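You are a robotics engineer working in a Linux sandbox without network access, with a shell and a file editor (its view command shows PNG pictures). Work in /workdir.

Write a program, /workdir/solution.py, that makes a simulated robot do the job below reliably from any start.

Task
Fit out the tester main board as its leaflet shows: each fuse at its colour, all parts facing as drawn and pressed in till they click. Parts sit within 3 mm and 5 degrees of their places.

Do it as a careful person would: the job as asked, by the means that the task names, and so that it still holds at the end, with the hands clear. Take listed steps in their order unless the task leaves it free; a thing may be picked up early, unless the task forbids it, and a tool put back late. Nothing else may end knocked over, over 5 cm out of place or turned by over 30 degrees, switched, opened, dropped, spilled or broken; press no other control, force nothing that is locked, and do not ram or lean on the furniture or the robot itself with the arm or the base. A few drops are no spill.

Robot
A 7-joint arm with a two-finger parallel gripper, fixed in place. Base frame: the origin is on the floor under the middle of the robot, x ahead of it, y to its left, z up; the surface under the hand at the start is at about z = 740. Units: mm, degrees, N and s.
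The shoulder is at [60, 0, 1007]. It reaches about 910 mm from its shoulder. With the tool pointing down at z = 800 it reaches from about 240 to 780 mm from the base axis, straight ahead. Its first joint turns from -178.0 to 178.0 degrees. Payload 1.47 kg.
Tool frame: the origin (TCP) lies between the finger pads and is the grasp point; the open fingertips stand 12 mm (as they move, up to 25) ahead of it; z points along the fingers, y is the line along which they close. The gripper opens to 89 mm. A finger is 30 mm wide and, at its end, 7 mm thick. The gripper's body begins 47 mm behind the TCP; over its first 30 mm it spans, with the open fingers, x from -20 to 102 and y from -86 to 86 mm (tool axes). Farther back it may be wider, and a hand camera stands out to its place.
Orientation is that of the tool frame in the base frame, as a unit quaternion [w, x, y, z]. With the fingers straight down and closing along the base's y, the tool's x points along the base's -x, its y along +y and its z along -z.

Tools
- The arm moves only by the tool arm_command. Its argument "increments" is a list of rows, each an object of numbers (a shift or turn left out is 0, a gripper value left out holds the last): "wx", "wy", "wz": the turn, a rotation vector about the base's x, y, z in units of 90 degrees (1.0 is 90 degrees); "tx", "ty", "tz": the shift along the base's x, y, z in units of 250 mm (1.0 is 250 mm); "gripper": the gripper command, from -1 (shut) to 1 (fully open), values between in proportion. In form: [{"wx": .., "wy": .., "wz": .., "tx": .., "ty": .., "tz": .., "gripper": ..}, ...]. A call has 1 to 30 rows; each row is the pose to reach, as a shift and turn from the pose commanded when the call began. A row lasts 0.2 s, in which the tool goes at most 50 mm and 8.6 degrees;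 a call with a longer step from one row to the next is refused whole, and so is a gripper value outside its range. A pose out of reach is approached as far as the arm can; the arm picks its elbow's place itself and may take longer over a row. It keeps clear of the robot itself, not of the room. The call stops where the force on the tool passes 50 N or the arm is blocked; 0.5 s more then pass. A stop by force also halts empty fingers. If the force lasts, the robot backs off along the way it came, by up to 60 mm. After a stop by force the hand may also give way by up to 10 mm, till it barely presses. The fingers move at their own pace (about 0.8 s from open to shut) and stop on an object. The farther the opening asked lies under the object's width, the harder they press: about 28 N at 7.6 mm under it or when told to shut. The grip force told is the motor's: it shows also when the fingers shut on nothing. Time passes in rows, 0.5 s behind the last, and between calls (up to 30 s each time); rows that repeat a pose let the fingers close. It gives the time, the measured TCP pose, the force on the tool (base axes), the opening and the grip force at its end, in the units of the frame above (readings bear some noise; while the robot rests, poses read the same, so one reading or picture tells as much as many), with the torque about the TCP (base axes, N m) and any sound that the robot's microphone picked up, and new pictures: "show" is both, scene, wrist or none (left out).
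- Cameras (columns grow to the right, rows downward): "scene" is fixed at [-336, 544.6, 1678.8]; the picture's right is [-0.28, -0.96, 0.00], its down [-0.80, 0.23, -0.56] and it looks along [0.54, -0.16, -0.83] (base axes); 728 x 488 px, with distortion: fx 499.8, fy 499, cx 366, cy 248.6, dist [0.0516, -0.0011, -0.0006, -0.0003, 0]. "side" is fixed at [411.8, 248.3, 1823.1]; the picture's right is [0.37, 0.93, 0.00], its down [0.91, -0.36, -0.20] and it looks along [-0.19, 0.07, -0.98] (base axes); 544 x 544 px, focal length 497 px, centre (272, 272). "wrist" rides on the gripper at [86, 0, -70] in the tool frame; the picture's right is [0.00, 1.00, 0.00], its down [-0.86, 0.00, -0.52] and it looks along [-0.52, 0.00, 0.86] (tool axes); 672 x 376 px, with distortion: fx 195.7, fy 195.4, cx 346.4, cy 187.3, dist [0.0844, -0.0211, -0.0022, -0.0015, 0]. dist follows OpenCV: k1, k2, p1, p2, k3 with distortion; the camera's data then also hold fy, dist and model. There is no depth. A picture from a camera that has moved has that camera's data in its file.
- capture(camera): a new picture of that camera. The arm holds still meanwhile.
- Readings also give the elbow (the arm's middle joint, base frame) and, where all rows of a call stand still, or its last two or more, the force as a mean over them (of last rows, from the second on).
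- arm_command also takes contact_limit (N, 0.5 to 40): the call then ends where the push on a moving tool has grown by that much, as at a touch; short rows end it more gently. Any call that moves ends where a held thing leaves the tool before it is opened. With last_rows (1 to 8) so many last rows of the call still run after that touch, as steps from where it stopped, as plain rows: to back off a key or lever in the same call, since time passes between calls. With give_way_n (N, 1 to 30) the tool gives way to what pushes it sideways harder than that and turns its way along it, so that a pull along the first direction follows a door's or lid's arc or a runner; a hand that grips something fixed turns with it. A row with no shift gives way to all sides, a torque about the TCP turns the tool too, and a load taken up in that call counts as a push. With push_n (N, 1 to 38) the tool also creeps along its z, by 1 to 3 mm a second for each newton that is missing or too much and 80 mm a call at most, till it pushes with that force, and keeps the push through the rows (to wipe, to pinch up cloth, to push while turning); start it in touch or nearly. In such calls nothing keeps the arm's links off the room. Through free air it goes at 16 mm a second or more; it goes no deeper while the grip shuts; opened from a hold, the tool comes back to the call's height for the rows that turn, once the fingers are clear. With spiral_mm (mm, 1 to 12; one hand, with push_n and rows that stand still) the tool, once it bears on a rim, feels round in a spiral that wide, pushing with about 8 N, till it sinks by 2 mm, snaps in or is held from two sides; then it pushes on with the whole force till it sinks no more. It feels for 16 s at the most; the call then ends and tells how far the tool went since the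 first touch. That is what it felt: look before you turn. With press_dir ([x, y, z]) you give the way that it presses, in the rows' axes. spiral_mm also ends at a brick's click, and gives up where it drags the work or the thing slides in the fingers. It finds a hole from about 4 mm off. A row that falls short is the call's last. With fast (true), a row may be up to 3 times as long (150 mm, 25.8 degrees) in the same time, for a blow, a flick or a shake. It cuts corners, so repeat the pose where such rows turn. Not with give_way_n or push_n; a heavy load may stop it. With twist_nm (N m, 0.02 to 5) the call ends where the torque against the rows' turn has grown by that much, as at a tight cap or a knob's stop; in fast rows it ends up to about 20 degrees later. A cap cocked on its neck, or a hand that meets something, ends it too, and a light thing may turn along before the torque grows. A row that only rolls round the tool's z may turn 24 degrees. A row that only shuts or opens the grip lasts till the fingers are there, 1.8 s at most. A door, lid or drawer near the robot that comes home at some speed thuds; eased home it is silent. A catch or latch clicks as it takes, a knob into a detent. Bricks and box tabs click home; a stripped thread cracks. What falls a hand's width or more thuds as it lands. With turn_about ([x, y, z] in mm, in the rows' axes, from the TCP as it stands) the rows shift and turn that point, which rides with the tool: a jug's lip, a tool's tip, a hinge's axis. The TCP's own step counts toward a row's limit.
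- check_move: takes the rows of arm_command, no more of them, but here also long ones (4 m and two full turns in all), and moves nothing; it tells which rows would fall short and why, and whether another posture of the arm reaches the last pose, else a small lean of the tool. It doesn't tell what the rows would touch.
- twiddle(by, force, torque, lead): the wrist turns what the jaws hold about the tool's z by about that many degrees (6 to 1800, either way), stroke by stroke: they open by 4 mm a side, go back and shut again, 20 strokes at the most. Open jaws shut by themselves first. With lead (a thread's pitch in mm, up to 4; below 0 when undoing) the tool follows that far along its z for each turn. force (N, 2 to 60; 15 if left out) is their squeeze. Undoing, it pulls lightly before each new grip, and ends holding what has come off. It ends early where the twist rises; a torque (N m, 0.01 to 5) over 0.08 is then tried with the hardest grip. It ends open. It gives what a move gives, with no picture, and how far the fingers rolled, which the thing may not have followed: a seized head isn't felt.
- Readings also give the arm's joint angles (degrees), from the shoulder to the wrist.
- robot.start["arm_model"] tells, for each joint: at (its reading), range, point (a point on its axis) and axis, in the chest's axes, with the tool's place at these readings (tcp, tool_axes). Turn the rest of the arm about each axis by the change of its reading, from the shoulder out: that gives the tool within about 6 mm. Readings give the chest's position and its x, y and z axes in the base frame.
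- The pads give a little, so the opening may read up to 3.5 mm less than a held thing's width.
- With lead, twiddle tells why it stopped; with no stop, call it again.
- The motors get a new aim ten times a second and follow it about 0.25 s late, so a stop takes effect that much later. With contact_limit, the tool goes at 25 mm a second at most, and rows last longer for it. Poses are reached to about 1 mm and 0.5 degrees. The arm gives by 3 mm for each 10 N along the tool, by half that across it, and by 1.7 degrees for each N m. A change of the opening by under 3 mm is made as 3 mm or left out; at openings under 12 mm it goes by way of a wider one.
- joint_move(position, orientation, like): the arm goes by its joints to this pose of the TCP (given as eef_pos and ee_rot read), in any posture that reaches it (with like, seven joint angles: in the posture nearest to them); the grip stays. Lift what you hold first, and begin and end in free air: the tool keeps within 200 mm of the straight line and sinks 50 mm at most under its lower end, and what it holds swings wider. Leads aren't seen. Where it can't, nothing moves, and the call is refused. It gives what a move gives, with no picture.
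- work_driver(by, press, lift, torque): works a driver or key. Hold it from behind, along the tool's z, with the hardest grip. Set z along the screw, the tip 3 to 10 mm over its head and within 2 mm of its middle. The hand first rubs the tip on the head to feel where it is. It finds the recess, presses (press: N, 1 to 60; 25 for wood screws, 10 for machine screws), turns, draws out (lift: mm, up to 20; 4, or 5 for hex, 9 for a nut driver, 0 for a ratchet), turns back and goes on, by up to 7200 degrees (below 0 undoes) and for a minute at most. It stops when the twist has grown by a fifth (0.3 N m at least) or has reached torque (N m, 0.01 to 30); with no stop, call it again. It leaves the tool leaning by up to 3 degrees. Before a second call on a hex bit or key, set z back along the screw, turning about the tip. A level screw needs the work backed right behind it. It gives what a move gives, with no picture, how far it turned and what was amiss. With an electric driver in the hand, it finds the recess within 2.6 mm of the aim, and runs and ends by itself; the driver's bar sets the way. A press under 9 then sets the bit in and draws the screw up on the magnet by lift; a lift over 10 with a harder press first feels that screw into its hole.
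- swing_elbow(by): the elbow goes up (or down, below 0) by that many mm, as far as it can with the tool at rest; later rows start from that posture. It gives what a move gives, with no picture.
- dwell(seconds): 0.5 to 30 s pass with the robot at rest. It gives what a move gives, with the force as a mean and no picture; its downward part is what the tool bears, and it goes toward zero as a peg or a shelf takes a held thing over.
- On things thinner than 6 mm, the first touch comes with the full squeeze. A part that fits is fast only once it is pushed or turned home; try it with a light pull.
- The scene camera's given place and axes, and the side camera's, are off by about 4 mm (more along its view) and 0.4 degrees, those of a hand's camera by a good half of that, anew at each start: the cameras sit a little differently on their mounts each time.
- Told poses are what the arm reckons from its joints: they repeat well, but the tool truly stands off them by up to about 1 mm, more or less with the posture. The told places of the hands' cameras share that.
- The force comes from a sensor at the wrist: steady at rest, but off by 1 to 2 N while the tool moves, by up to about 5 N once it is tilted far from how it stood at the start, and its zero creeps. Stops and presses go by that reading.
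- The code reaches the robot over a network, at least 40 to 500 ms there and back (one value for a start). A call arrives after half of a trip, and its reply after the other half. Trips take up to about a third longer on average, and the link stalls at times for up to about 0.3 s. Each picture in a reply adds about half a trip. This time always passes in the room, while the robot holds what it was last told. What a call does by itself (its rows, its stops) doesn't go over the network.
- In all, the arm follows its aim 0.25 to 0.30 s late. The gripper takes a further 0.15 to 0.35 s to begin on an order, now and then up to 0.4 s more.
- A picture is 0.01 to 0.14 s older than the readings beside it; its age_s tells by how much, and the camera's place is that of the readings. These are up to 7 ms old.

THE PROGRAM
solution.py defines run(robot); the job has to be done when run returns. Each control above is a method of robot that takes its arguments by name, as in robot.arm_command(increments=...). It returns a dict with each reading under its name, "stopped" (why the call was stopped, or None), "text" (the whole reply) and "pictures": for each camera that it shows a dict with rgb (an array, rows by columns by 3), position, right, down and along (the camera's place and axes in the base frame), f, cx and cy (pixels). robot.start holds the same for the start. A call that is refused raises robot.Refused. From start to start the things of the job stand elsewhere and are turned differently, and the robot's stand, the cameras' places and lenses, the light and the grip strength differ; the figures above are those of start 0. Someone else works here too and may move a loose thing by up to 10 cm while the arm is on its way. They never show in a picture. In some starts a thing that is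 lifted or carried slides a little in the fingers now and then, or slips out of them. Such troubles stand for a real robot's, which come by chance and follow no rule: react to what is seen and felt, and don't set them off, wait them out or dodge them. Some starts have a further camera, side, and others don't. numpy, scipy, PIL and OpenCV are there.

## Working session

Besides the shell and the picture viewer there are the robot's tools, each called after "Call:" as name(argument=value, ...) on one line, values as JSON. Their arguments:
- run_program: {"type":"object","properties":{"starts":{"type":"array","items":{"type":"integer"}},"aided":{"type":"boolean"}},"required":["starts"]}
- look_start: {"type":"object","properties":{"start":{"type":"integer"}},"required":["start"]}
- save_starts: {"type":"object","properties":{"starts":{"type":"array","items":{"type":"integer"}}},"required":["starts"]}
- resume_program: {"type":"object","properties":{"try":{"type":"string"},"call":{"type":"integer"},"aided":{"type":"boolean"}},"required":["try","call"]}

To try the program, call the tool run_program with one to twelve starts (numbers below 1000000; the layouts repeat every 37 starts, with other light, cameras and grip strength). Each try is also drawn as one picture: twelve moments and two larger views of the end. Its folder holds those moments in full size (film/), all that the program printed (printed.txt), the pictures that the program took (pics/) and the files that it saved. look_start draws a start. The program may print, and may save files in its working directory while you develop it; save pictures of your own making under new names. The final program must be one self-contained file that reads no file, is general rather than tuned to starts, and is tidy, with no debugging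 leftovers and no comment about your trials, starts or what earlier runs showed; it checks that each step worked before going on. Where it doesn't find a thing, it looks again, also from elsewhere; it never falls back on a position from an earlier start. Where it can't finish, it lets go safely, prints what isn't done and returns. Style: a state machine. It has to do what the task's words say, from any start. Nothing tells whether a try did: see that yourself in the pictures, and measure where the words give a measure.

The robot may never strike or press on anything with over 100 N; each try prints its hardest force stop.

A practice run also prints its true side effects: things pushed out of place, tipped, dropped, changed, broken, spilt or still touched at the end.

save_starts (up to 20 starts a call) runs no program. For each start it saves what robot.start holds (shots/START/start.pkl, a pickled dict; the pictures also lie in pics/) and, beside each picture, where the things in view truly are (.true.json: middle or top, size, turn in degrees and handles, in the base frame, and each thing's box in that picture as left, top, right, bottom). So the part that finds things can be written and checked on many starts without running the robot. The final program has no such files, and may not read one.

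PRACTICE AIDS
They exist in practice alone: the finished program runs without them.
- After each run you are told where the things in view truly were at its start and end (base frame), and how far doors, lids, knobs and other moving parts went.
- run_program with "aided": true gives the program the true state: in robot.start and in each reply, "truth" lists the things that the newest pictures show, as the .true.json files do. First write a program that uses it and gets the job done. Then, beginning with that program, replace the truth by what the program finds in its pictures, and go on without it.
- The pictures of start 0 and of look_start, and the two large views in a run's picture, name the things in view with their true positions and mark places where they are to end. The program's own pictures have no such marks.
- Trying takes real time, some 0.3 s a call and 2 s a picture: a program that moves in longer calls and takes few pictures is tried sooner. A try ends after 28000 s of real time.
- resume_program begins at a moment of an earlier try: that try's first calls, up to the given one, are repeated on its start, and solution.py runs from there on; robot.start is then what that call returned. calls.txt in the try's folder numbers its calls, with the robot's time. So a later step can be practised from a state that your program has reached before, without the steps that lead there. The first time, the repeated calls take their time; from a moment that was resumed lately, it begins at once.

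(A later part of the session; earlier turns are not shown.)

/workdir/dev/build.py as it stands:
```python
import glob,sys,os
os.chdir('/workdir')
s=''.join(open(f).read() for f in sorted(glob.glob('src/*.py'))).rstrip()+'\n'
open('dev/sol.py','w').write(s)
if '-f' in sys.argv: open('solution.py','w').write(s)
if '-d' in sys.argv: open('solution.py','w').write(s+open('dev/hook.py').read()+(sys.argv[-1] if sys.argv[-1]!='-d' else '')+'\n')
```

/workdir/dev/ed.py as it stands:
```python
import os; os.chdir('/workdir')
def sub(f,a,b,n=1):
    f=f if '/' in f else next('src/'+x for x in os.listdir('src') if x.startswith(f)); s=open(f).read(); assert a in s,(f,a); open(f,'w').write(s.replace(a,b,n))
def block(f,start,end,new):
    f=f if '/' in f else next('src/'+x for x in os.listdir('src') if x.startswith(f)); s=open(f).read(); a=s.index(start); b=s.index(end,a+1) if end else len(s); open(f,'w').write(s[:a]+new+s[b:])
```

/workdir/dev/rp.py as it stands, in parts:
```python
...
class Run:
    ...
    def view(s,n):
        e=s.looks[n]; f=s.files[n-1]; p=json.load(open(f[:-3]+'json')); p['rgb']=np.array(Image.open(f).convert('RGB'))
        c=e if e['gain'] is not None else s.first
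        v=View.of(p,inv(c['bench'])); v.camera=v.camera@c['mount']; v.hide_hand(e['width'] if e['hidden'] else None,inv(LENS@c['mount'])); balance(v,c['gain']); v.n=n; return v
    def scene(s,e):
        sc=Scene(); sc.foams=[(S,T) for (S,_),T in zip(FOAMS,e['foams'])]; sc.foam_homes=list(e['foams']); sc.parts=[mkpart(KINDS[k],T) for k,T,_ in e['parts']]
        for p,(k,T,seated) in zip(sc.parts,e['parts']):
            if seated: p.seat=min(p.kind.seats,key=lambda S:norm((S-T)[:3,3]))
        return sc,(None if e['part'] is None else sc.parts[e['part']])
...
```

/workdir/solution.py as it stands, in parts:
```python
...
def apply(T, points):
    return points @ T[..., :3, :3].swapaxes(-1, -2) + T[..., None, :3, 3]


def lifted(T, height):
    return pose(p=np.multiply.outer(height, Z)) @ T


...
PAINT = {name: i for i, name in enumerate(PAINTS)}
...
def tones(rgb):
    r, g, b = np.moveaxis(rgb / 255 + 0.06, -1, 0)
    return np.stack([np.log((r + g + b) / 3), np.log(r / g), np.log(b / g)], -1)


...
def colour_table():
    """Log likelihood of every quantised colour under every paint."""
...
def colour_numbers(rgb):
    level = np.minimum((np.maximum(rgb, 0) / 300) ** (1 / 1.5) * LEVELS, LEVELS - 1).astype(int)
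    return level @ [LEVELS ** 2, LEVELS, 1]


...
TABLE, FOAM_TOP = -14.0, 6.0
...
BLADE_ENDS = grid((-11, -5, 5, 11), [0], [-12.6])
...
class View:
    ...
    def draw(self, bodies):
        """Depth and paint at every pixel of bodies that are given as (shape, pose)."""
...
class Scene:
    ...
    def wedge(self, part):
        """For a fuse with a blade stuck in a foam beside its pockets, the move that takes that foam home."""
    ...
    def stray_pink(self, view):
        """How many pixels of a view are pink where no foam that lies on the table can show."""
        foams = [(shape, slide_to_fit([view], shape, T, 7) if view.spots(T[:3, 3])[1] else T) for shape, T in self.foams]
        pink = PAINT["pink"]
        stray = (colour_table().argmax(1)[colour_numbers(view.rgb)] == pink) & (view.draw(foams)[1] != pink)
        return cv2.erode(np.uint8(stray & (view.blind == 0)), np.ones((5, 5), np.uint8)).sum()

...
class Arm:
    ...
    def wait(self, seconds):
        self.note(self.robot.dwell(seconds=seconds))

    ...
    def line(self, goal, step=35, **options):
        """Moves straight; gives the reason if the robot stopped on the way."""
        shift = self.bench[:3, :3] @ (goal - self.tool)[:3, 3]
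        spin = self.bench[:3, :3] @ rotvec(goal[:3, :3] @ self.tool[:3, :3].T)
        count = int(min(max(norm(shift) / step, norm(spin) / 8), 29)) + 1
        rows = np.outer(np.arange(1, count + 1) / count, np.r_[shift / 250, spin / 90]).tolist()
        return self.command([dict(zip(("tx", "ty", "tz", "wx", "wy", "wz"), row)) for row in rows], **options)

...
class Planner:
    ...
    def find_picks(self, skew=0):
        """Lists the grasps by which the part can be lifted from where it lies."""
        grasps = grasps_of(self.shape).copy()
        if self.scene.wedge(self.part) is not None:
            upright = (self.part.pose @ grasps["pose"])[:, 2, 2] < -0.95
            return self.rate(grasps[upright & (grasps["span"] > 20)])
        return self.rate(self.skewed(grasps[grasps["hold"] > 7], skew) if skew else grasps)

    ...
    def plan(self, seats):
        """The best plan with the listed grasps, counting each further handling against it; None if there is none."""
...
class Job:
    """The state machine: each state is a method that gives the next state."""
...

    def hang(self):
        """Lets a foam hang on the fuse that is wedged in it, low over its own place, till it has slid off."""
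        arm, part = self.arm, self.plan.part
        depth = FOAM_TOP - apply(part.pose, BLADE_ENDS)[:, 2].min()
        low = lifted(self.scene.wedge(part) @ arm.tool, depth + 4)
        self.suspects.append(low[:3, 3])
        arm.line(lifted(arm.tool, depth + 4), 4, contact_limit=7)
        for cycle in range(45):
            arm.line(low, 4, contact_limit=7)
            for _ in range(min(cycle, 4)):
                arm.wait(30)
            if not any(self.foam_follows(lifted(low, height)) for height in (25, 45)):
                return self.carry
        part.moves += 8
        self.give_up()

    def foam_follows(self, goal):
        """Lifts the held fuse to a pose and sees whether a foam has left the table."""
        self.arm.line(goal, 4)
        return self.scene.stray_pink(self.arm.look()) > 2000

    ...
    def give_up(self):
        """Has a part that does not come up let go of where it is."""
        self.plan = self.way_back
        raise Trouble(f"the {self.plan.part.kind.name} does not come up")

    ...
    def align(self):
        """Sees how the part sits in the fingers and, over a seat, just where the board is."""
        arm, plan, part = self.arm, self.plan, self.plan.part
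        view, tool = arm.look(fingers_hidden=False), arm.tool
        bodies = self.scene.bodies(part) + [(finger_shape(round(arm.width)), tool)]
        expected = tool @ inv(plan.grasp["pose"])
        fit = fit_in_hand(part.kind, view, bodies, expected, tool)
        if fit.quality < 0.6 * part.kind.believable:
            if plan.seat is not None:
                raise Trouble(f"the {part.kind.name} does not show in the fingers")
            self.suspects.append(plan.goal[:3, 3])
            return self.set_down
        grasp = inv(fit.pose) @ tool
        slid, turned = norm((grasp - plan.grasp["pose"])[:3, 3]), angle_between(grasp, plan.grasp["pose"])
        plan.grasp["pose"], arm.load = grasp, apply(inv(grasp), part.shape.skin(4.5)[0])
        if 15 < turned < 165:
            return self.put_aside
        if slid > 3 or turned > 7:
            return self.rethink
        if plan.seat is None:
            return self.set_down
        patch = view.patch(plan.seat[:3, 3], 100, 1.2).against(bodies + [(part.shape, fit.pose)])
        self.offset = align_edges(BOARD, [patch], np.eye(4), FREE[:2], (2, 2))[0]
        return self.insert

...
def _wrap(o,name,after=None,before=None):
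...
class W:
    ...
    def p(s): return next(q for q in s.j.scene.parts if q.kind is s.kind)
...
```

```bash
cd /workdir/dev; export OMP_NUM_THREADS=1 OPENBLAS_NUM_THREADS=1; python3 - <<'EOF'
from ed import *
sub('60','fit.quality < 0.6 * part.kind.believable','fit.quality < 0.35 * part.kind.believable')
sub('34','''        pink = PAINT["pink"]
        stray = (colour_table().argmax(1)[colour_numbers(view.rgb)] == pink) & (view.draw(foams)[1] != pink)
''','''        _, red, blue = np.moveaxis(tones(view.rgb), -1, 0)
        stray = (abs(red - 0.38) < 0.2) & (blue > 0) & (view.draw(foams)[1] != PAINT["pink"])
''')
sub('34','''"""How many pixels of a view are pink where''','''"""How many pixels of a view are pink, lit or shaded, where''')
sub('50','''        """Lists the grasps by which the part can be lifted from where it lies."""''','''        """Lists the grasps by which the part can be lifted from where it lies.

        A wedged fuse is taken low down by its faces, so that the foam on it cannot swing round.
        """''')
sub('50','''grasps[upright & (grasps["span"] > 20)]''','''grasps[upright & (grasps["span"] < 20) & (grasps["pose"][:, 2, 3] < 30)]''')
block('60','    def hang(self):','    def foam_follows','''    def hang(self):
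        """Lets a foam hang on the fuse that is wedged in it, low over its own place, till it has slid off.

        The fuse may also slide in the fingers, so the hand goes higher by and by.
        """
        arm, part = self.arm, self.plan.part
        depth = FOAM_TOP - apply(part.pose, BLADE_ENDS)[:, 2].min()
        low = lifted(self.scene.wedge(part) @ arm.tool, depth + 4)
        self.suspects.append(low[:3, 3])
        arm.line(lifted(arm.tool, depth + 4), 4, contact_limit=7)
        for cycle in range(45):
            arm.line(lifted(low, 3 * min(cycle, 4)), 4, contact_limit=7)
            for _ in range(min(cycle, 4)):
                arm.wait(30)
            if not any(self.foam_follows(lifted(low, height)) for height in (30, 50)):
                return self.carry
        part.moves += 8
        self.give_up()

''')
EOF
cd /workdir; cat > /tmp/w3.py <<'EOF'
def _only(r,pre,t,j):
    if j.surveys==1: j.steps=[tuple(p.kind for p in j.scene.parts if j.scene.wedge(p) is not None)]
_wrap(Job,'survey',_only)
def check(j): return j.finish
Job.check=check
Job.MOST_MOVES=8
_np=Job.next_plan
def next_plan(j,due):
    global on_board
    on_board=lambda p:False
    return _np(j,due)
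Job.next_plan=next_plan
EOF
grep -n "STEPS" src/*.py | head -3; python3 dev/build.py -d "$(cat /tmp/w3.py)"; python3 -m py_compile solution.py; cat dev/rj.py | head -30
```

```text
src/22_models.py:102:STEPS = (
src/22_models.py:109:KINDS, FUSES = [kind for step in STEPS for kind in step], STEPS[2]
src/60_job.py:40:        self.steps, self.suspects, self.hidden = list(STEPS), [], []
"""offline Job from an event of a run"""
from rp import *
import os
class FR:
    Refused=KeyError
    def __init__(s,start): s.start=start
def job_at(r,e):
    f=r.d+'/start.pkl'; s0=pickle.load(open(f if os.path.exists(f) else f"/workdir/shots/{r.d.split('start')[1]}/start.pkl",'rb'))
    j=Job(FR(s0)); a=j.arm; a.use_bench(e['bench']); j.scene,part=r.scene(e); T=e['bench']@e['tool']
    a.reply={'eef_pos':T[:3,3],'ee_rot':np.roll(Rotation.from_matrix(T[:3,:3]).as_quat(),1),'joint angles':e['joints'],'grip_width':e['width']}
    return j,part
```

Call:
run_program(starts=[112,75,38,83,131,118])

```text
start 112: the program ran to its end; ended at 538 s after 255 calls; force stops 0; side effects: none; picture: runs/052_start112/film.png
truly, at the start (base frame, mm): load module middle [697.0, 373.0, 754.0], turned 45.0 degrees; load module middle [547.0, 410.0, 754.0], turned -148.0 degrees; load module middle [672.0, 245.0, 754.0], turned 60.0 degrees; load module middle [359.0, 380.0, 754.0], turned -124.0 degrees; blue relay middle [327.0, 783.0, 751.0], turned 78.0 degrees; blue relay middle [105.0, 677.0, 751.0], turned 135.0 degrees; blue relay middle [250.0, 495.0, 751.0], turned -10.0 degrees; blue relay middle [317.0, 633.0, 760.0], turned 172.0 degrees; green blade fuse middle [194.0, 531.0, 744.0], turned -30.0 degrees; red blade fuse middle [71.0, 651.0, 744.0],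 turned -45.0 degrees; yellow blade fuse middle [231.0, 646.0, 765.0], turned -45.0 degrees; orange blade fuse middle [172.0, 661.0, 765.0], turned -128.0 degrees; green terminal block middle [551.0, 169.0, 747.0], turned 85.0 degrees; green terminal block middle [465.0, 519.0, 768.0], turned 38.0 degrees; green terminal block middle [389.0, 316.0, 747.0], turned 162.0 degrees; green terminal block middle [496.0, 389.0, 759.0], turned 142.0 degrees
truly, at the end (base frame, mm): load module middle [697.0, 373.0, 754.0], turned 45.0 degrees; load module middle [547.0, 410.0, 754.0], turned -148.0 degrees; load module middle [672.0, 245.0, 754.0], turned 60.0 degrees; load module middle [359.0, 380.0, 754.0], turned -124.0 degrees; blue relay middle [327.0, 783.0, 751.0], turned 78.0 degrees; blue relay middle [105.0, 677.0, 751.0], turned 135.0 degrees; blue relay middle [250.0, 495.0, 751.0], turned -10.0 degrees; blue relay middle [317.0, 633.0, 760.0], turned 172.0 degrees; green blade fuse middle [194.0, 531.0, 744.0], turned -30.0 degrees; red blade fuse middle [71.0, 651.0, 744.0], turned -45.0 degrees; yellow blade fuse middle [219.0, 635.0, 765.0], turned -39.0 degrees; orange blade fuse middle [428.0, 442.0, 774.0], turned -45.0 degrees; green terminal block middle [551.0, 169.0, 747.0], turned 85.0 degrees; green terminal block middle [465.0, 519.0, 768.0], turned 38.0 degrees; green terminal block middle [389.0, 316.0, 747.0], turned 162.0 degrees; green terminal block middle [496.0, 389.0, 759.0], turned 142.0 degrees
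align: the orange fuse does not show in the fingers
pick: the fingers met something on their way to the orange fuse
Not fitted: 4 load module, 4 relay, 1 green fuse, 1 red fuse, 1 yellow fuse, 4 terminal block, 1 controller

start 75: the program ran to its end; ended at 439 s after 267 calls; force stops 0; side effects: none; picture: runs/052_start75/film.png
truly, at the start (base frame, mm): load module middle [697.0, 373.0, 754.0], turned 45.0 degrees; load module middle [547.0, 410.0, 754.0], turned -148.0 degrees; load module middle [672.0, 245.0, 754.0], turned 60.0 degrees; load module middle [359.0, 380.0, 754.0], turned -124.0 degrees; blue relay middle [327.0, 783.0, 751.0], turned 78.0 degrees; blue relay middle [105.0, 677.0, 751.0], turned 135.0 degrees; blue relay middle [250.0, 495.0, 751.0], turned -10.0 degrees; blue relay middle [317.0, 633.0, 760.0], turned 172.0 degrees; green blade fuse middle [194.0, 531.0, 744.0], turned -30.0 degrees; red blade fuse middle [71.0, 651.0, 744.0], turned -45.0 degrees; yellow blade fuse middle [231.0, 646.0, 765.0], turned -45.0 degrees; orange blade fuse middle [172.0, 661.0, 765.0], turned -128.0 degrees; green terminal block middle [551.0, 169.0, 747.0], turned 85.0 degrees; green terminal block middle [465.0, 519.0, 768.0], turned 38.0 degrees; green terminal block middle [389.0, 316.0, 747.0], turned 162.0 degrees; green terminal block middle [496.0, 389.0, 759.0], turned 142.0 degrees
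truly, at the end (base frame, mm): load module middle [697.0, 373.0, 754.0], turned 45.0 degrees; load module middle [547.0, 410.0, 754.0], turned -148.0 degrees; load module middle [672.0, 245.0, 754.0], turned 60.0 degrees; load module middle [359.0, 380.0, 754.0], turned -124.0 degrees; blue relay middle [327.0, 783.0, 751.0], turned 78.0 degrees; blue relay middle [105.0, 677.0, 751.0], turned 135.0 degrees; blue relay middle [250.0, 495.0, 751.0], turned -10.0 degrees; blue relay middle [317.0, 633.0, 760.0], turned 172.0 degrees; green blade fuse middle [194.0, 531.0, 744.0], turned -30.0 degrees; red blade fuse middle [71.0, 651.0, 744.0], turned -45.0 degrees; yellow blade fuse middle [223.0, 643.0, 765.0], turned -37.0 degrees; orange blade fuse middle [428.0, 442.0, 773.0], turned -45.0 degrees; green terminal block middle [551.0, 169.0, 747.0], turned 85.0 degrees; green terminal block middle [465.0, 519.0, 768.0], turned 38.0 degrees; green terminal block middle [389.0, 316.0, 747.0], turned 162.0 degrees; green terminal block middle [496.0, 389.0, 759.0], turned 142.0 degrees
align: the orange fuse does not show in the fingers
pick: the fingers met something on their way to the orange fuse
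Not fitted: 4 load module, 4 relay, 1 green fuse, 1 red fuse, 1 yellow fuse, 4 terminal block, 1 controller

start 38: the program ran to its end; ended at 416 s after 227 calls; force stops 0; side effects: none; picture: runs/052_start38/film.png
truly, at the start (base frame, mm): load module middle [697.0, 373.0, 754.0], turned 45.0 degrees; load module middle [547.0, 410.0, 754.0], turned -148.0 degrees; load module middle [672.0, 245.0, 754.0], turned 60.0 degrees; load module middle [359.0, 380.0, 754.0], turned -124.0 degrees; blue relay middle [327.0, 783.0, 751.0], turned 78.0 degrees; blue relay middle [105.0, 677.0, 751.0], turned 135.0 degrees; blue relay middle [250.0, 495.0, 751.0], turned -10.0 degrees; blue relay middle [317.0, 633.0, 760.0], turned 172.0 degrees; green blade fuse middle [194.0, 531.0, 744.0], turned -30.0 degrees; red blade fuse middle [71.0, 651.0, 744.0], turned -45.0 degrees; yellow blade fuse middle [231.0, 646.0, 765.0], turned -45.0 degrees; orange blade fuse middle [172.0, 661.0, 765.0], turned -128.0 degrees; green terminal block middle [551.0, 169.0, 747.0], turned 85.0 degrees; green terminal block middle [465.0, 519.0, 768.0], turned 38.0 degrees; green terminal block middle [389.0, 316.0, 747.0], turned 162.0 degrees; green terminal block middle [496.0, 389.0, 759.0], turned 142.0 degrees
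truly, at the end (base frame, mm): load module middle [697.0, 373.0, 754.0], turned 45.0 degrees; load module middle [547.0, 410.0, 754.0], turned -148.0 degrees; load module middle [672.0, 245.0, 754.0], turned 60.0 degrees; load module middle [359.0, 380.0, 754.0], turned -124.0 degrees; blue relay middle [327.0, 783.0, 751.0], turned 78.0 degrees; blue relay middle [105.0, 677.0, 751.0], turned 135.0 degrees; blue relay middle [250.0, 495.0, 751.0], turned -10.0 degrees; blue relay middle [317.0, 633.0, 760.0], turned 172.0 degrees; green blade fuse middle [194.0, 531.0, 744.0], turned -30.0 degrees; red blade fuse middle [71.0, 651.0, 744.0], turned -45.0 degrees; yellow blade fuse middle [221.0, 641.0, 765.0], turned -39.0 degrees; orange blade fuse middle [428.0, 442.0, 773.0], turned 135.0 degrees; green terminal block middle [551.0, 169.0, 747.0], turned 85.0 degrees; green terminal block middle [465.0, 519.0, 768.0], turned 38.0 degrees; green terminal block middle [389.0, 316.0, 747.0], turned 162.0 degrees; green terminal block middle [496.0, 389.0, 759.0], turned 142.0 degrees
align: the orange fuse does not show in the fingers
Not fitted: 4 load module, 4 relay, 1 green fuse, 1 red fuse, 1 yellow fuse, 4 terminal block, 1 controller

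start 83: the program ran to its end; ended at 1708 s after 229 calls; force stops 0; side effects: none; picture: runs/052_start83/film.png
truly, at the start (base frame, mm): load module middle [513.0, -61.0, 754.0], turned 178.0 degrees; load module middle [295.0, 18.0, 754.0], turned -121.0 degrees; load module middle [388.0, -49.0, 752.0], turned 161.0 degrees; load module middle [327.0, -219.0, 754.0], turned -125.0 degrees; blue relay middle [304.0, 275.0, 751.0], turned 148.0 degrees; blue relay middle [323.0, 134.0, 754.0], turned -61.0 degrees; blue relay middle [301.0, 174.0, 751.0], turned 62.0 degrees; blue relay middle [337.0, 478.0, 754.0], turned 11.0 degrees; green blade fuse middle [383.0, 343.0, 765.0], turned -90.0 degrees; red blade fuse middle [405.0, 492.0, 744.0], turned -38.0 degrees; yellow blade fuse middle [369.0, 298.0, 744.0], turned 85.0 degrees; orange blade fuse middle [469.0, 397.0, 765.0], turned -1.0 degrees; green terminal block middle [548.0, -184.0, 747.0], turned 96.0 degrees; green terminal block middle [444.0, -225.0, 747.0], turned 78.0 degrees; green terminal block middle [288.0, -88.0, 747.0], turned 90.0 degrees; green terminal block middle [272.0, -144.0, 747.0], turned 0.0 degrees
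truly, at the end (base frame, mm): load module middle [513.0, -61.0, 754.0], turned 178.0 degrees; load module middle [295.0, 18.0, 754.0], turned -121.0 degrees; load module middle [388.0, -49.0, 752.0], turned 161.0 degrees; load module middle [327.0, -219.0, 754.0], turned -125.0 degrees; blue relay middle [304.0, 275.0, 751.0], turned 148.0 degrees; blue relay middle [323.0, 134.0, 754.0], turned -61.0 degrees; blue relay middle [301.0, 174.0, 751.0], turned 62.0 degrees; blue relay middle [337.0, 478.0, 754.0], turned 11.0 degrees; green blade fuse middle [383.0, 345.0, 765.0], turned -92.0 degrees; red blade fuse middle [405.0, 492.0, 744.0], turned -38.0 degrees; yellow blade fuse middle [369.0, 298.0, 744.0], turned 85.0 degrees; orange blade fuse middle [415.0, 60.0, 773.0], turned -90.0 degrees; green terminal block middle [548.0, -184.0, 747.0], turned 96.0 degrees; green terminal block middle [444.0, -225.0, 747.0], turned 78.0 degrees; green terminal block middle [288.0, -88.0, 747.0], turned 90.0 degrees; green terminal block middle [272.0, -144.0, 747.0], turned 0.0 degrees
Not fitted: 4 load module, 4 relay, 1 green fuse, 1 red fuse, 1 yellow fuse, 4 terminal block, 1 controller

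start 131: the program ran to its end; ended at 2026 s after 252 calls; force stops 0; side effects: none; picture: runs/052_start131/film.png
truly, at the start (base frame, mm): load module middle [447.0, 157.0, 754.0], turned 18.0 degrees; load module middle [636.0, 226.0, 754.0], turned -158.0 degrees; load module middle [296.0, 308.0, 754.0], turned -70.0 degrees; load module middle [498.0, 345.0, 752.0], turned 32.0 degrees; blue relay middle [173.0, 742.0, 751.0], turned 129.0 degrees; blue relay middle [377.0, 569.0, 765.0], turned -129.0 degrees; blue relay middle [277.0, 598.0, 756.0], turned -144.0 degrees; blue relay middle [297.0, 779.0, 751.0], turned -89.0 degrees; green blade fuse middle [138.0, 583.0, 765.0], turned 45.0 degrees; red blade fuse middle [151.0, 655.0, 765.0], turned -45.0 degrees; yellow blade fuse middle [256.0, 377.0, 744.0], turned -129.0 degrees; orange blade fuse middle [12.0, 607.0, 744.0], turned 30.0 degrees; green terminal block middle [659.0, 389.0, 747.0], turned -16.0 degrees; green terminal block middle [406.0, 370.0, 761.0], turned 122.0 degrees; green terminal block middle [543.0, 156.0, 747.0], turned -154.0 degrees; green terminal block middle [701.0, 319.0, 747.0], turned 69.0 degrees
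truly, at the end (base frame, mm): load module middle [447.0, 157.0, 754.0], turned 18.0 degrees; load module middle [636.0, 226.0, 754.0], turned -158.0 degrees; load module middle [296.0, 308.0, 754.0], turned -70.0 degrees; load module middle [498.0, 345.0, 752.0], turned 32.0 degrees; blue relay middle [211.0, 827.0, 751.0], turned 129.0 degrees; blue relay middle [377.0, 569.0, 765.0], turned -129.0 degrees; blue relay middle [277.0, 598.0, 756.0], turned -144.0 degrees; blue relay middle [297.0, 779.0, 751.0], turned -89.0 degrees; green blade fuse middle [273.0, 526.0, 773.0], turned 135.0 degrees; red blade fuse middle [149.0, 656.0, 765.0], turned -46.0 degrees; yellow blade fuse middle [256.0, 377.0, 744.0], turned -129.0 degrees; orange blade fuse middle [12.0, 607.0, 744.0], turned 30.0 degrees; green terminal block middle [659.0, 389.0, 747.0], turned -16.0 degrees; green terminal block middle [406.0, 370.0, 761.0], turned 122.0 degrees; green terminal block middle [543.0, 156.0, 747.0], turned -154.0 degrees; green terminal block middle [701.0, 319.0, 747.0], turned 69.0 degrees
Not fitted: 4 load module, 4 relay, 1 red fuse, 1 yellow fuse, 1 orange fuse, 4 terminal block, 1 controller

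start 118: the program ran to its end; ended at 1270 s after 764 calls; force stops 0; side effects: none; picture: runs/052_start118/film.png
truly, at the start (base frame, mm): load module middle [556.0, 337.0, 752.0], turned 135.0 degrees; load module middle [482.0, 98.0, 754.0], turned 88.0 degrees; load module middle [721.0, 250.0, 754.0], turned -129.0 degrees; load module middle [486.0, 213.0, 756.0], turned -169.0 degrees; blue relay middle [306.0, 633.0, 751.0], turned -139.0 degrees; blue relay middle [393.0, 212.0, 751.0], turned -144.0 degrees; blue relay middle [52.0, 516.0, 751.0], turned -41.0 degrees; blue relay middle [179.0, 640.0, 751.0], turned 126.0 degrees; green blade fuse middle [195.0, 367.0, 744.0], turned 146.0 degrees; red blade fuse middle [169.0, 549.0, 765.0], turned 51.0 degrees; yellow blade fuse middle [290.0, 475.0, 750.0], turned 32.0 degrees; orange blade fuse middle [158.0, 612.0, 744.0], turned 7.0 degrees; green terminal block middle [563.0, 272.0, 747.0], turned -54.0 degrees; green terminal block middle [657.0, 283.0, 747.0], turned 55.0 degrees; green terminal block middle [370.0, 251.0, 755.0], turned 46.0 degrees; green terminal block middle [649.0, 68.0, 747.0], turned -161.0 degrees
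truly, at the end (base frame, mm): load module middle [556.0, 337.0, 752.0], turned 135.0 degrees; load module middle [482.0, 98.0, 754.0], turned 88.0 degrees; load module middle [721.0, 250.0, 754.0], turned -129.0 degrees; load module middle [486.0, 213.0, 756.0], turned -169.0 degrees; blue relay middle [306.0, 633.0, 751.0], turned -139.0 degrees; blue relay middle [393.0, 212.0, 751.0], turned -144.0 degrees; blue relay middle [52.0, 516.0, 751.0], turned -41.0 degrees; blue relay middle [179.0, 640.0, 751.0], turned 126.0 degrees; green blade fuse middle [195.0, 367.0, 744.0], turned 146.0 degrees; red blade fuse middle [171.0, 554.0, 764.0], turned 48.0 degrees; yellow blade fuse middle [290.0, 475.0, 750.0], turned 32.0 degrees; orange blade fuse middle [158.0, 612.0, 744.0], turned 7.0 degrees; green terminal block middle [563.0, 272.0, 747.0], turned -54.0 degrees; green terminal block middle [657.0, 283.0, 747.0], turned 55.0 degrees; green terminal block middle [370.0, 251.0, 755.0], turned 46.0 degrees; green terminal block middle [649.0, 68.0, 747.0], turned -161.0 degrees
hang: the part slipped out of the fingers
hang: the part slipped out of the fingers
hang: the part slipped out of the fingers
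hang: the part slipped out of the fingers
hang: the part slipped out of the fingers
hang: the part slipped out of the fingers
hang: the part slipped out of the fingers
hang: the part slipped out of the fingers
Not fitted: 4 load module, 4 relay, 1 green fuse, 1 red fuse, 1 yellow fuse, 1 orange fuse, 4 terminal block, 1 controller
```

```bash
cd /workdir; for s in 112 75 38; do echo == $s; grep -v "^    " runs/052_start$s/log.txt | cut -c1-170 | head -34; done; grep -c . runs/052_start118/log.txt; grep "PLAN\|pink\|HANG d\|inhand" runs/052_start83/log.txt | tail -8 | cut -c1-150; cd dev; export OMP_NUM_THREADS=1; python3 build.py; python3 rp.py h 052_start112 $(grep inhand ../runs/052_start112/log.txt | head -1 | awk '{print $2}')
```

```text
== 112
SURVEY 23 parts 17 cpu21 missing [] mount [-0.4,-1.1,2.6,-0.3,0.1,0.2]
[117s] PLAN orange fuse [-275,-46,11] up[0.0,-0.0,1.0] y h16 +14 -0>0 s3.4 IN 60 cpu0 q 4.40 l 1895
  confirm 24 True [0.2,-0.1,-0.5] q [4.1,4.1] a 287
  HANG
  pink 25 10893 [-275,-45,81] 157.20
  wait 189.60 [-275,-46,74] F [-0.2,-0.1,-0.6] w 8.50
  pink 26 8748 [-276,-46,82] 191.40
  pink 27 6748 [-275,-46,80] 258.30
  pink 28 292 [-276,-46,81] 354.40
  pink 29 40 [-275,-47,100] 356.30
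  HANG done 204.00
  replan orange fuse [-275,-46,11] up[0.0,-0.0,1.0] y h16 +14 -1>-0 s3.4 IN 60
  inhand 30 [-0.1,0,-0.1,0,0,0] c -1.17 e 0.39 a 273 w 8.50 [0.4,0.4,0.5,0.5]
  TROUBLE the orange fuse does not show in the fingers [59,-20.5,88] w 8.50  [52,27,-2,102,1,50,94]
  replan BACK
  ease left 7.49 [-0.9,0.5,7.4] F [0,0,0.6] stopped in row 5: the force on the tool chang
  EXAMINE [-275,-46,10.7] [31, 32, 33] cpu1 dropped []
  EXAMINE [60,-20,14.7] [34, 35, 36] cpu0 dropped []
  EXAMINE [-275,-46,50] [37, 38, 39] cpu1 dropped []
[418s] PLAN orange fuse [-256,-58,10] up[-0.0,-1.0,0.1] x h7 +14 49>-38 s-3.4 IN 60 cpu0
  confirm 40 True [-0.2,-0.1,-0.4] q [4.8,4.8] a 817
  ease left 8.31 [-1,0.5,8.2] F [-0.1,-0.4,-0.1] stopped in row 5: the force on the tool chang
  TROUBLE the fingers met something on their way to the orange fuse [-241,-54,42] w 42.80 stopped in row 5: the force on the tool changed by as much as was asked; the com
  EXAMINE [-241,-54,0] [41, 42, 43] cpu2 dropped [('yellow fuse', [-225.0, -18.0, 11.0], np.float64(0.8))]
[449s] PLAN orange fuse [-256,-58,10] up[-0.0,-1.0,0.1] x h8 +14 4>4 s-6.5 park[180,-121]up[0,-1,0] cpu2
  confirm 44 True [-0.1,-0.2,0.5] q [4.4,4.4] a 813
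  inhand 45 [0,0.5,0,0,0,0] c 1.53 e 0.65 a 771 w 29.20 [3.5,3.5,3.6]
[481s] PLAN orange fuse [180,-125,-11] up[0.0,-1.0,0.1] x h6 +14 42>-45 s-5.5 IN 60 cpu0
  swing True [53,-2,-18,140,2,31,-11] [35,-2,0,140,3,31,-12] []
  confirm 46 True [-0.5,-0.4,0.1] q [4,4] a 823
  refused it found no way there; nothing moved
  swing False [32,25,31,102,143,-32,39] [-81,18,110,150,-39,13,17] []
  refused it found no way there; nothing moved
  swing False [32,25,31,102,143,-32,39] [-81,18,110,150,-39,13,17] []
== 75
  swing True [70,-3,-18,144,-9,24,18] [53,-2,-0,144,-7,24,17] []
SURVEY 23 parts 17 cpu21 missing [] mount [0.7,-0.5,-4.8,0,0.3,-0.2]
[107s] PLAN orange fuse [-275,-46,11] up[-0.0,-0.0,1.0] y h16 +14 0>0 s3.4 IN 60 cpu0 q 4.19 l 1829
  confirm 24 True [-0.3,0.3,0.7] q [4,4] a 287
  HANG
  pink 25 8438 [-276,-47,80] 146.90
  wait 179.10 [-276,-47,73] F [0.1,-0.3,-0.8] w 8.50
  pink 26 6928 [-274,-45,81] 180.20
  pink 27 95 [-276,-47,80] 245.20
  pink 28 265 [-276,-46,102] 247.20
  HANG done 105.10
  replan orange fuse [-275,-46,11] up[-0.0,-0.0,1.0] y h16 +14 0>0 s3.4 IN 60
  inhand 29 [-0.2,-0.2,-0.2,0,0,0] c -0.76 e 0.21 a 282 w 8.50 [0.2,0.2,0.2]
  TROUBLE the orange fuse does not show in the fingers [60,-19.5,89] w 8.50  [51,27,-1,101,1,51,95]
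  replan BACK
  ease left 5.89 [0.4,0.2,5.9] F [-0.5,0,0.6] stopped in row 5: the force on the tool chang
  EXAMINE [-275,-46,11] [30, 31, 32] cpu1 dropped []
  EXAMINE [60,-20,14.7] [33, 34, 35] cpu1 dropped []
  EXAMINE [-276,-46,51] [36, 37, 38] cpu1 dropped []
[304s] PLAN orange fuse [-255,-55,10] up[-0.0,-1.0,0.1] x h6 +14 42>-45 s-4.4 IN 60 cpu0
  confirm 39 True [1.1,-0.1,-0.1] q [4.6,4.6] a 823
  ease left 9.20 [-0,0.3,9.2] F [-0.7,0.2,0.5] stopped in row 5: the force on the tool chang
  TROUBLE the fingers met something on their way to the orange fuse [-240,-53,45] w 43.60 stopped in row 5: the force on the tool changed by as much as was asked; the com
  EXAMINE [-240,-53,0] [40, 41, 42] cpu2 dropped []
[333s] PLAN orange fuse [-255,-55,10] up[-0.0,-1.0,0.1] x h7 +14 4>4 s-6.9 park[180,-121]up[0,-1,0] cpu2
  confirm 43 True [0.2,-0,0.1] q [4.4,4.4] a 811
  inhand 44 [0.2,0.1,0.2,0,0,0] c 1.50 e 0.65 a 771 w 29.20 [3.4,3.4,3.6]
[363s] PLAN orange fuse [180,-125,-11] up[0.0,-1.0,0.1] x h6 +14 42>-45 s-5.4 IN 60 cpu0
  swing True [52,-3,-16,140,2,31,-11] [36,-2,0,140,4,31,-12] []
  confirm 45 True [-1.4,-0.6,-0.3] q [4.2,4.1] a 822
  refused it found no way there; nothing moved
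  swing False [34,24,28,102,145,-31,39] [-56,25,104,156,58,-25,-68] []
  refused it found no way there; nothing moved
  swing False [-6,25,71,125,108,-35,-16] [-56,25,104,156,58,-25,-68] []
== 38
  swing True [71,-3,-18,144,-9,24,18] [54,-3,-1,144,-7,24,17] []
SURVEY 23 parts 17 cpu25 missing [] mount [-1,-1,1.1,-0.1,0.1,-0]
[121s] PLAN orange fuse [-275,-46,11] up[-0.0,-0.0,1.0] y h16 +14 0>0 s3.4 IN 60 cpu0 q 4.19 l 1831
  confirm 24 True [-0.2,-0.1,-1.6] q [3.9,3.9] a 287
  HANG
  pink 25 9988 [-275,-47,81] 166.50
  wait 199.00 [-276,-47,78] F [0.3,-0.6,-1] w 8.40
  pink 26 7615 [-275,-47,81] 199.90
  pink 27 243 [-276,-46,82] 265.80
  pink 28 328 [-276,-47,102] 267.90
  HANG done 106.20
  replan orange fuse [-276,-46,11] up[-0.0,-0.0,1.0] y h16 +14 1>0 s3.4 IN 60
  inhand 29 [-0.2,0.2,-0.2,0,0,0] c -0.81 e 0.26 a 268 w 8.40 [0.3,0.3,0.2,0.4]
  TROUBLE the orange fuse does not show in the fingers [60,-20.4,90] w 8.40  [52,27,-2,101,1,52,95]
  replan BACK
  ease left 7.10 [0.2,-0.1,7.1] F [-0.1,-1,0.7] stopped in row 5: the force on the tool chang
  EXAMINE [-276,-46,11] [30, 31, 32] cpu1 dropped []
  EXAMINE [60,-20,14.7] [33, 34, 35] cpu0 dropped []
  EXAMINE [-276,-46,51] [36, 37, 38] cpu1 dropped []
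[332s] PLAN orange fuse [-275,-59,23] up[-0.0,0.0,1.0] y h16 +14 1>0 s3.5 IN 60 cpu0
  confirm 39 True [0.2,0.3,0.5] q [4,4] a 292
  HANG
  pink 40 306 [-274,-46,82] 349.60
  pink 41 186 [-273,-46,101] 351.80
  HANG done 7.40
  replan orange fuse [-275,-59,23] up[-0.0,0.0,1.0] y h16 +14 1>0 s3.5 IN 60
  inhand 42 [-0.3,0.3,-0.3,0,0,0] c -0.13 e 0.41 a 288 w 8.80 [0.9,0.9,0.8,1]
  push False 6 from [0.3,0.4,14.4] to [0,-0.7,11.8,-0.1,-0.3,-0.4] 5s Fmax [0.9,-2,6.3] 
  push False 6 from [0,1.5,14.2] to [0.9,2.1,12.9,-0.4,-0.2,-0.4] 5s Fmax [-0.3,-0.8,6.3] 
  push True 30 from [-0.2,-0.8,9] to [-0.2,-0.4,0.2,-0.2,-0.1,-0.4] 9s Fmax [0.5,-2.1,13.4] 
  EXAMINE [-273,-46,51] [43, 44, 45] cpu3 dropped [('yellow fuse', [-225.0, -17.0, 8.0], np.float64(0.7))]
END 415.50 pictures 45 cpu 41.64 troubles 1
80
  pink 34 5380 [-276,35,82] 1139.90
  pink 35 5081 [-277,35,82] 1267.50
  pink 36 4899 [-277,35,82] 1395.10
  pink 37 3881 [-276,35,81] 1522.70
  pink 38 14 [-277,35,82] 1650.30
  pink 39 39 [-277,36,102] 1652.90
  HANG done 1484.00
  inhand 40 [0.1,-0,0.1,0,0,0] c -0.07 e 0.37 a 287 w 8.80 [0.9,0.9,0.8,0.7]
```

View /tmp/a.png

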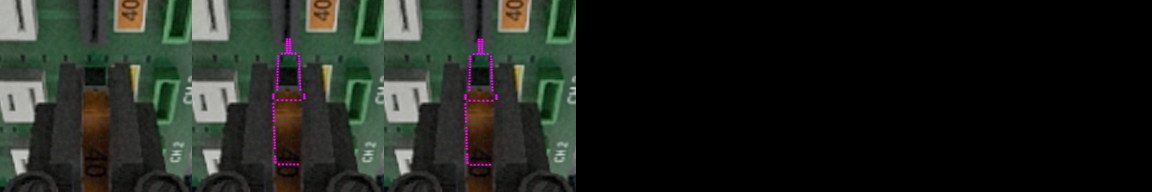

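```bash
cd /workdir; sed -n 100,106p runs/052_start38/calls.txt | cut -c1-300; ls runs/052_start38 | head; grep -n "def slide_to_fit" -A12 src/32_bench.py; grep -n "^FOAMS" -B8 -A3 src/22_models.py
```

```text
100 157.2 s capture
101 158.6 s arm_command
102 160.3 s arm_command
103 161.7 s arm_command
104 163.2 s arm_command
105 164.1 s arm_command
106 166.5 s arm_command
calls.txt
events.pkl
film
film.png
log.txt
pics
printed.txt
solution.py
start.pkl
83:def slide_to_fit(views, shape, T, spread):
84-    """Shifts and turns a large thing on the table until its colours and edges match."""
85-    patches = [view.patch(T[:3, 3], 0.75 * shape.size.max() + 30, 0.7).against([(BENCH, np.eye(4))])
86-               for view in nearest_views(views, T[:3, 3], 6)]
87-    poses, scores = climb(lambda poses: sum(patch.match(shape, poses, 7)[0] for patch in patches),
88-                          np.array([T] * 3), spread * SLIDE * [1, 1, 1, 1, 1, 0.1], shape.middle, 12, 24)
89-    return align_edges(shape, patches, poses[scores.argmax()], SLIDE, (4, 3, 2))[0]
90-
91-
92-def calibrate(views, board):
93-    """Fits the board's pose and the camera's seat on the hand to the board's edges in many views."""
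94-    views = [view for view in views if view.spots(board[:3, 3])[1]]
95-    told, mount = [view.camera for view in views], np.eye(4)
31-    x, y, top = CONTROLLER_SEAT
32-    return Shape(*boxes, *socket("black", x, y, (26, 48), top, []))
33-
34-
35-BOARD = board_shape()
36-BENCH = Shape(box("table", (-900, 400), (-185, 260), (TABLE - 20, TABLE)))
37-LEAFLET = Shape(box("anything", span(0, 420), (0, 1), (-5, 297)))
38-LEAFLET_POSE = pose(about(X, -29.8), (0, 109.5, TABLE + 5))
39:FOAMS = ((Shape(box("pink", span(0, 116), span(0, 239), (TABLE, FOAM_TOP))), (-255, -23.5, 0)),
40-         (Shape(box("pink", span(0, 116), span(0, 183), (TABLE, FOAM_TOP))), (255, 4.5, 0)))
41-POCKETS = (  # in each foam, as (x, y, width, depth)
42-    np.array([(x, *rest) for x in (-32, 32) for rest in ((101.3, 21, 15), (51.4, 21, 15), (8.5, 25, 2), (-28.6, 25, 2))]
```

```bash
cd /workdir; python3 dev/build.py -f; python3 -m py_compile solution.py; sed -n 1,40p solution.py; grep -n "open(\|pickle\|start[0-9]\|debug\|TODO\|layout" solution.py; python3 - <<'EOF'
import ast,re
s=open('/workdir/solution.py').read(); t=ast.parse(s)
names=set()
for n in ast.walk(t):
    if isinstance(n,(ast.FunctionDef,ast.ClassDef)): names.add(n.name)
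for n in t.body:
    if isinstance(n,ast.Assign):
        for x in ast.walk(n):
            if isinstance(x,ast.Name) and isinstance(x.ctx,ast.Store): names.add(x.id)
print('used once:',[n for n in names if len(re.findall(r'\b'+n+r'\b',s))<2]); print(max(map(len,s.split('\n'))), len(s.split('\n')))
EOF
cp -r src /tmp/src_ctx13; free -m
```

```text
"""Fits out the tester main board: load modules, relays, fuses, terminal blocks, controller.

Lengths are in mm, angles in degrees, poses are 4 x 4 matrices. Once the board is found, all is
reckoned in the bench frame: origin in the middle of the board's top face, x along its rows,
y toward the leaflet, z up. A part's frame has the same axes when the part is seated; its
origin is in the middle of the face that then rests on the socket.
"""
import itertools
from functools import cached_property, lru_cache

import cv2
import numpy as np
from numpy.linalg import inv, norm
from scipy.spatial import ConvexHull
from scipy.spatial.transform import Rotation

X, Y, Z = np.eye(3)


# ---------------------------------------------------------------- geometry

def unit(v):
    return v / (norm(v, axis=-1, keepdims=True) + 1e-12)


def turn(w):
    """Rotation matrices of rotation vectors."""
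    w = np.radians(np.asarray(w, float))
    a = norm(w, axis=-1)[..., None, None] + 1e-12
    k = np.cross(np.eye(3), w[..., None, :]) / a
    return np.eye(3) + np.sin(a) * k + (1 - np.cos(a)) * k @ k


def about(axis, angle):
    return turn(np.multiply.outer(angle, axis))


def swing(a, b):
    """The least rotation that takes direction a to direction b."""
    axis = np.cross(a, b)
used once: []
131 2188
               total        used        free      shared  buff/cache   available
Mem:            3984         391        3492          13         347        3592
Swap:              0           0           0
```

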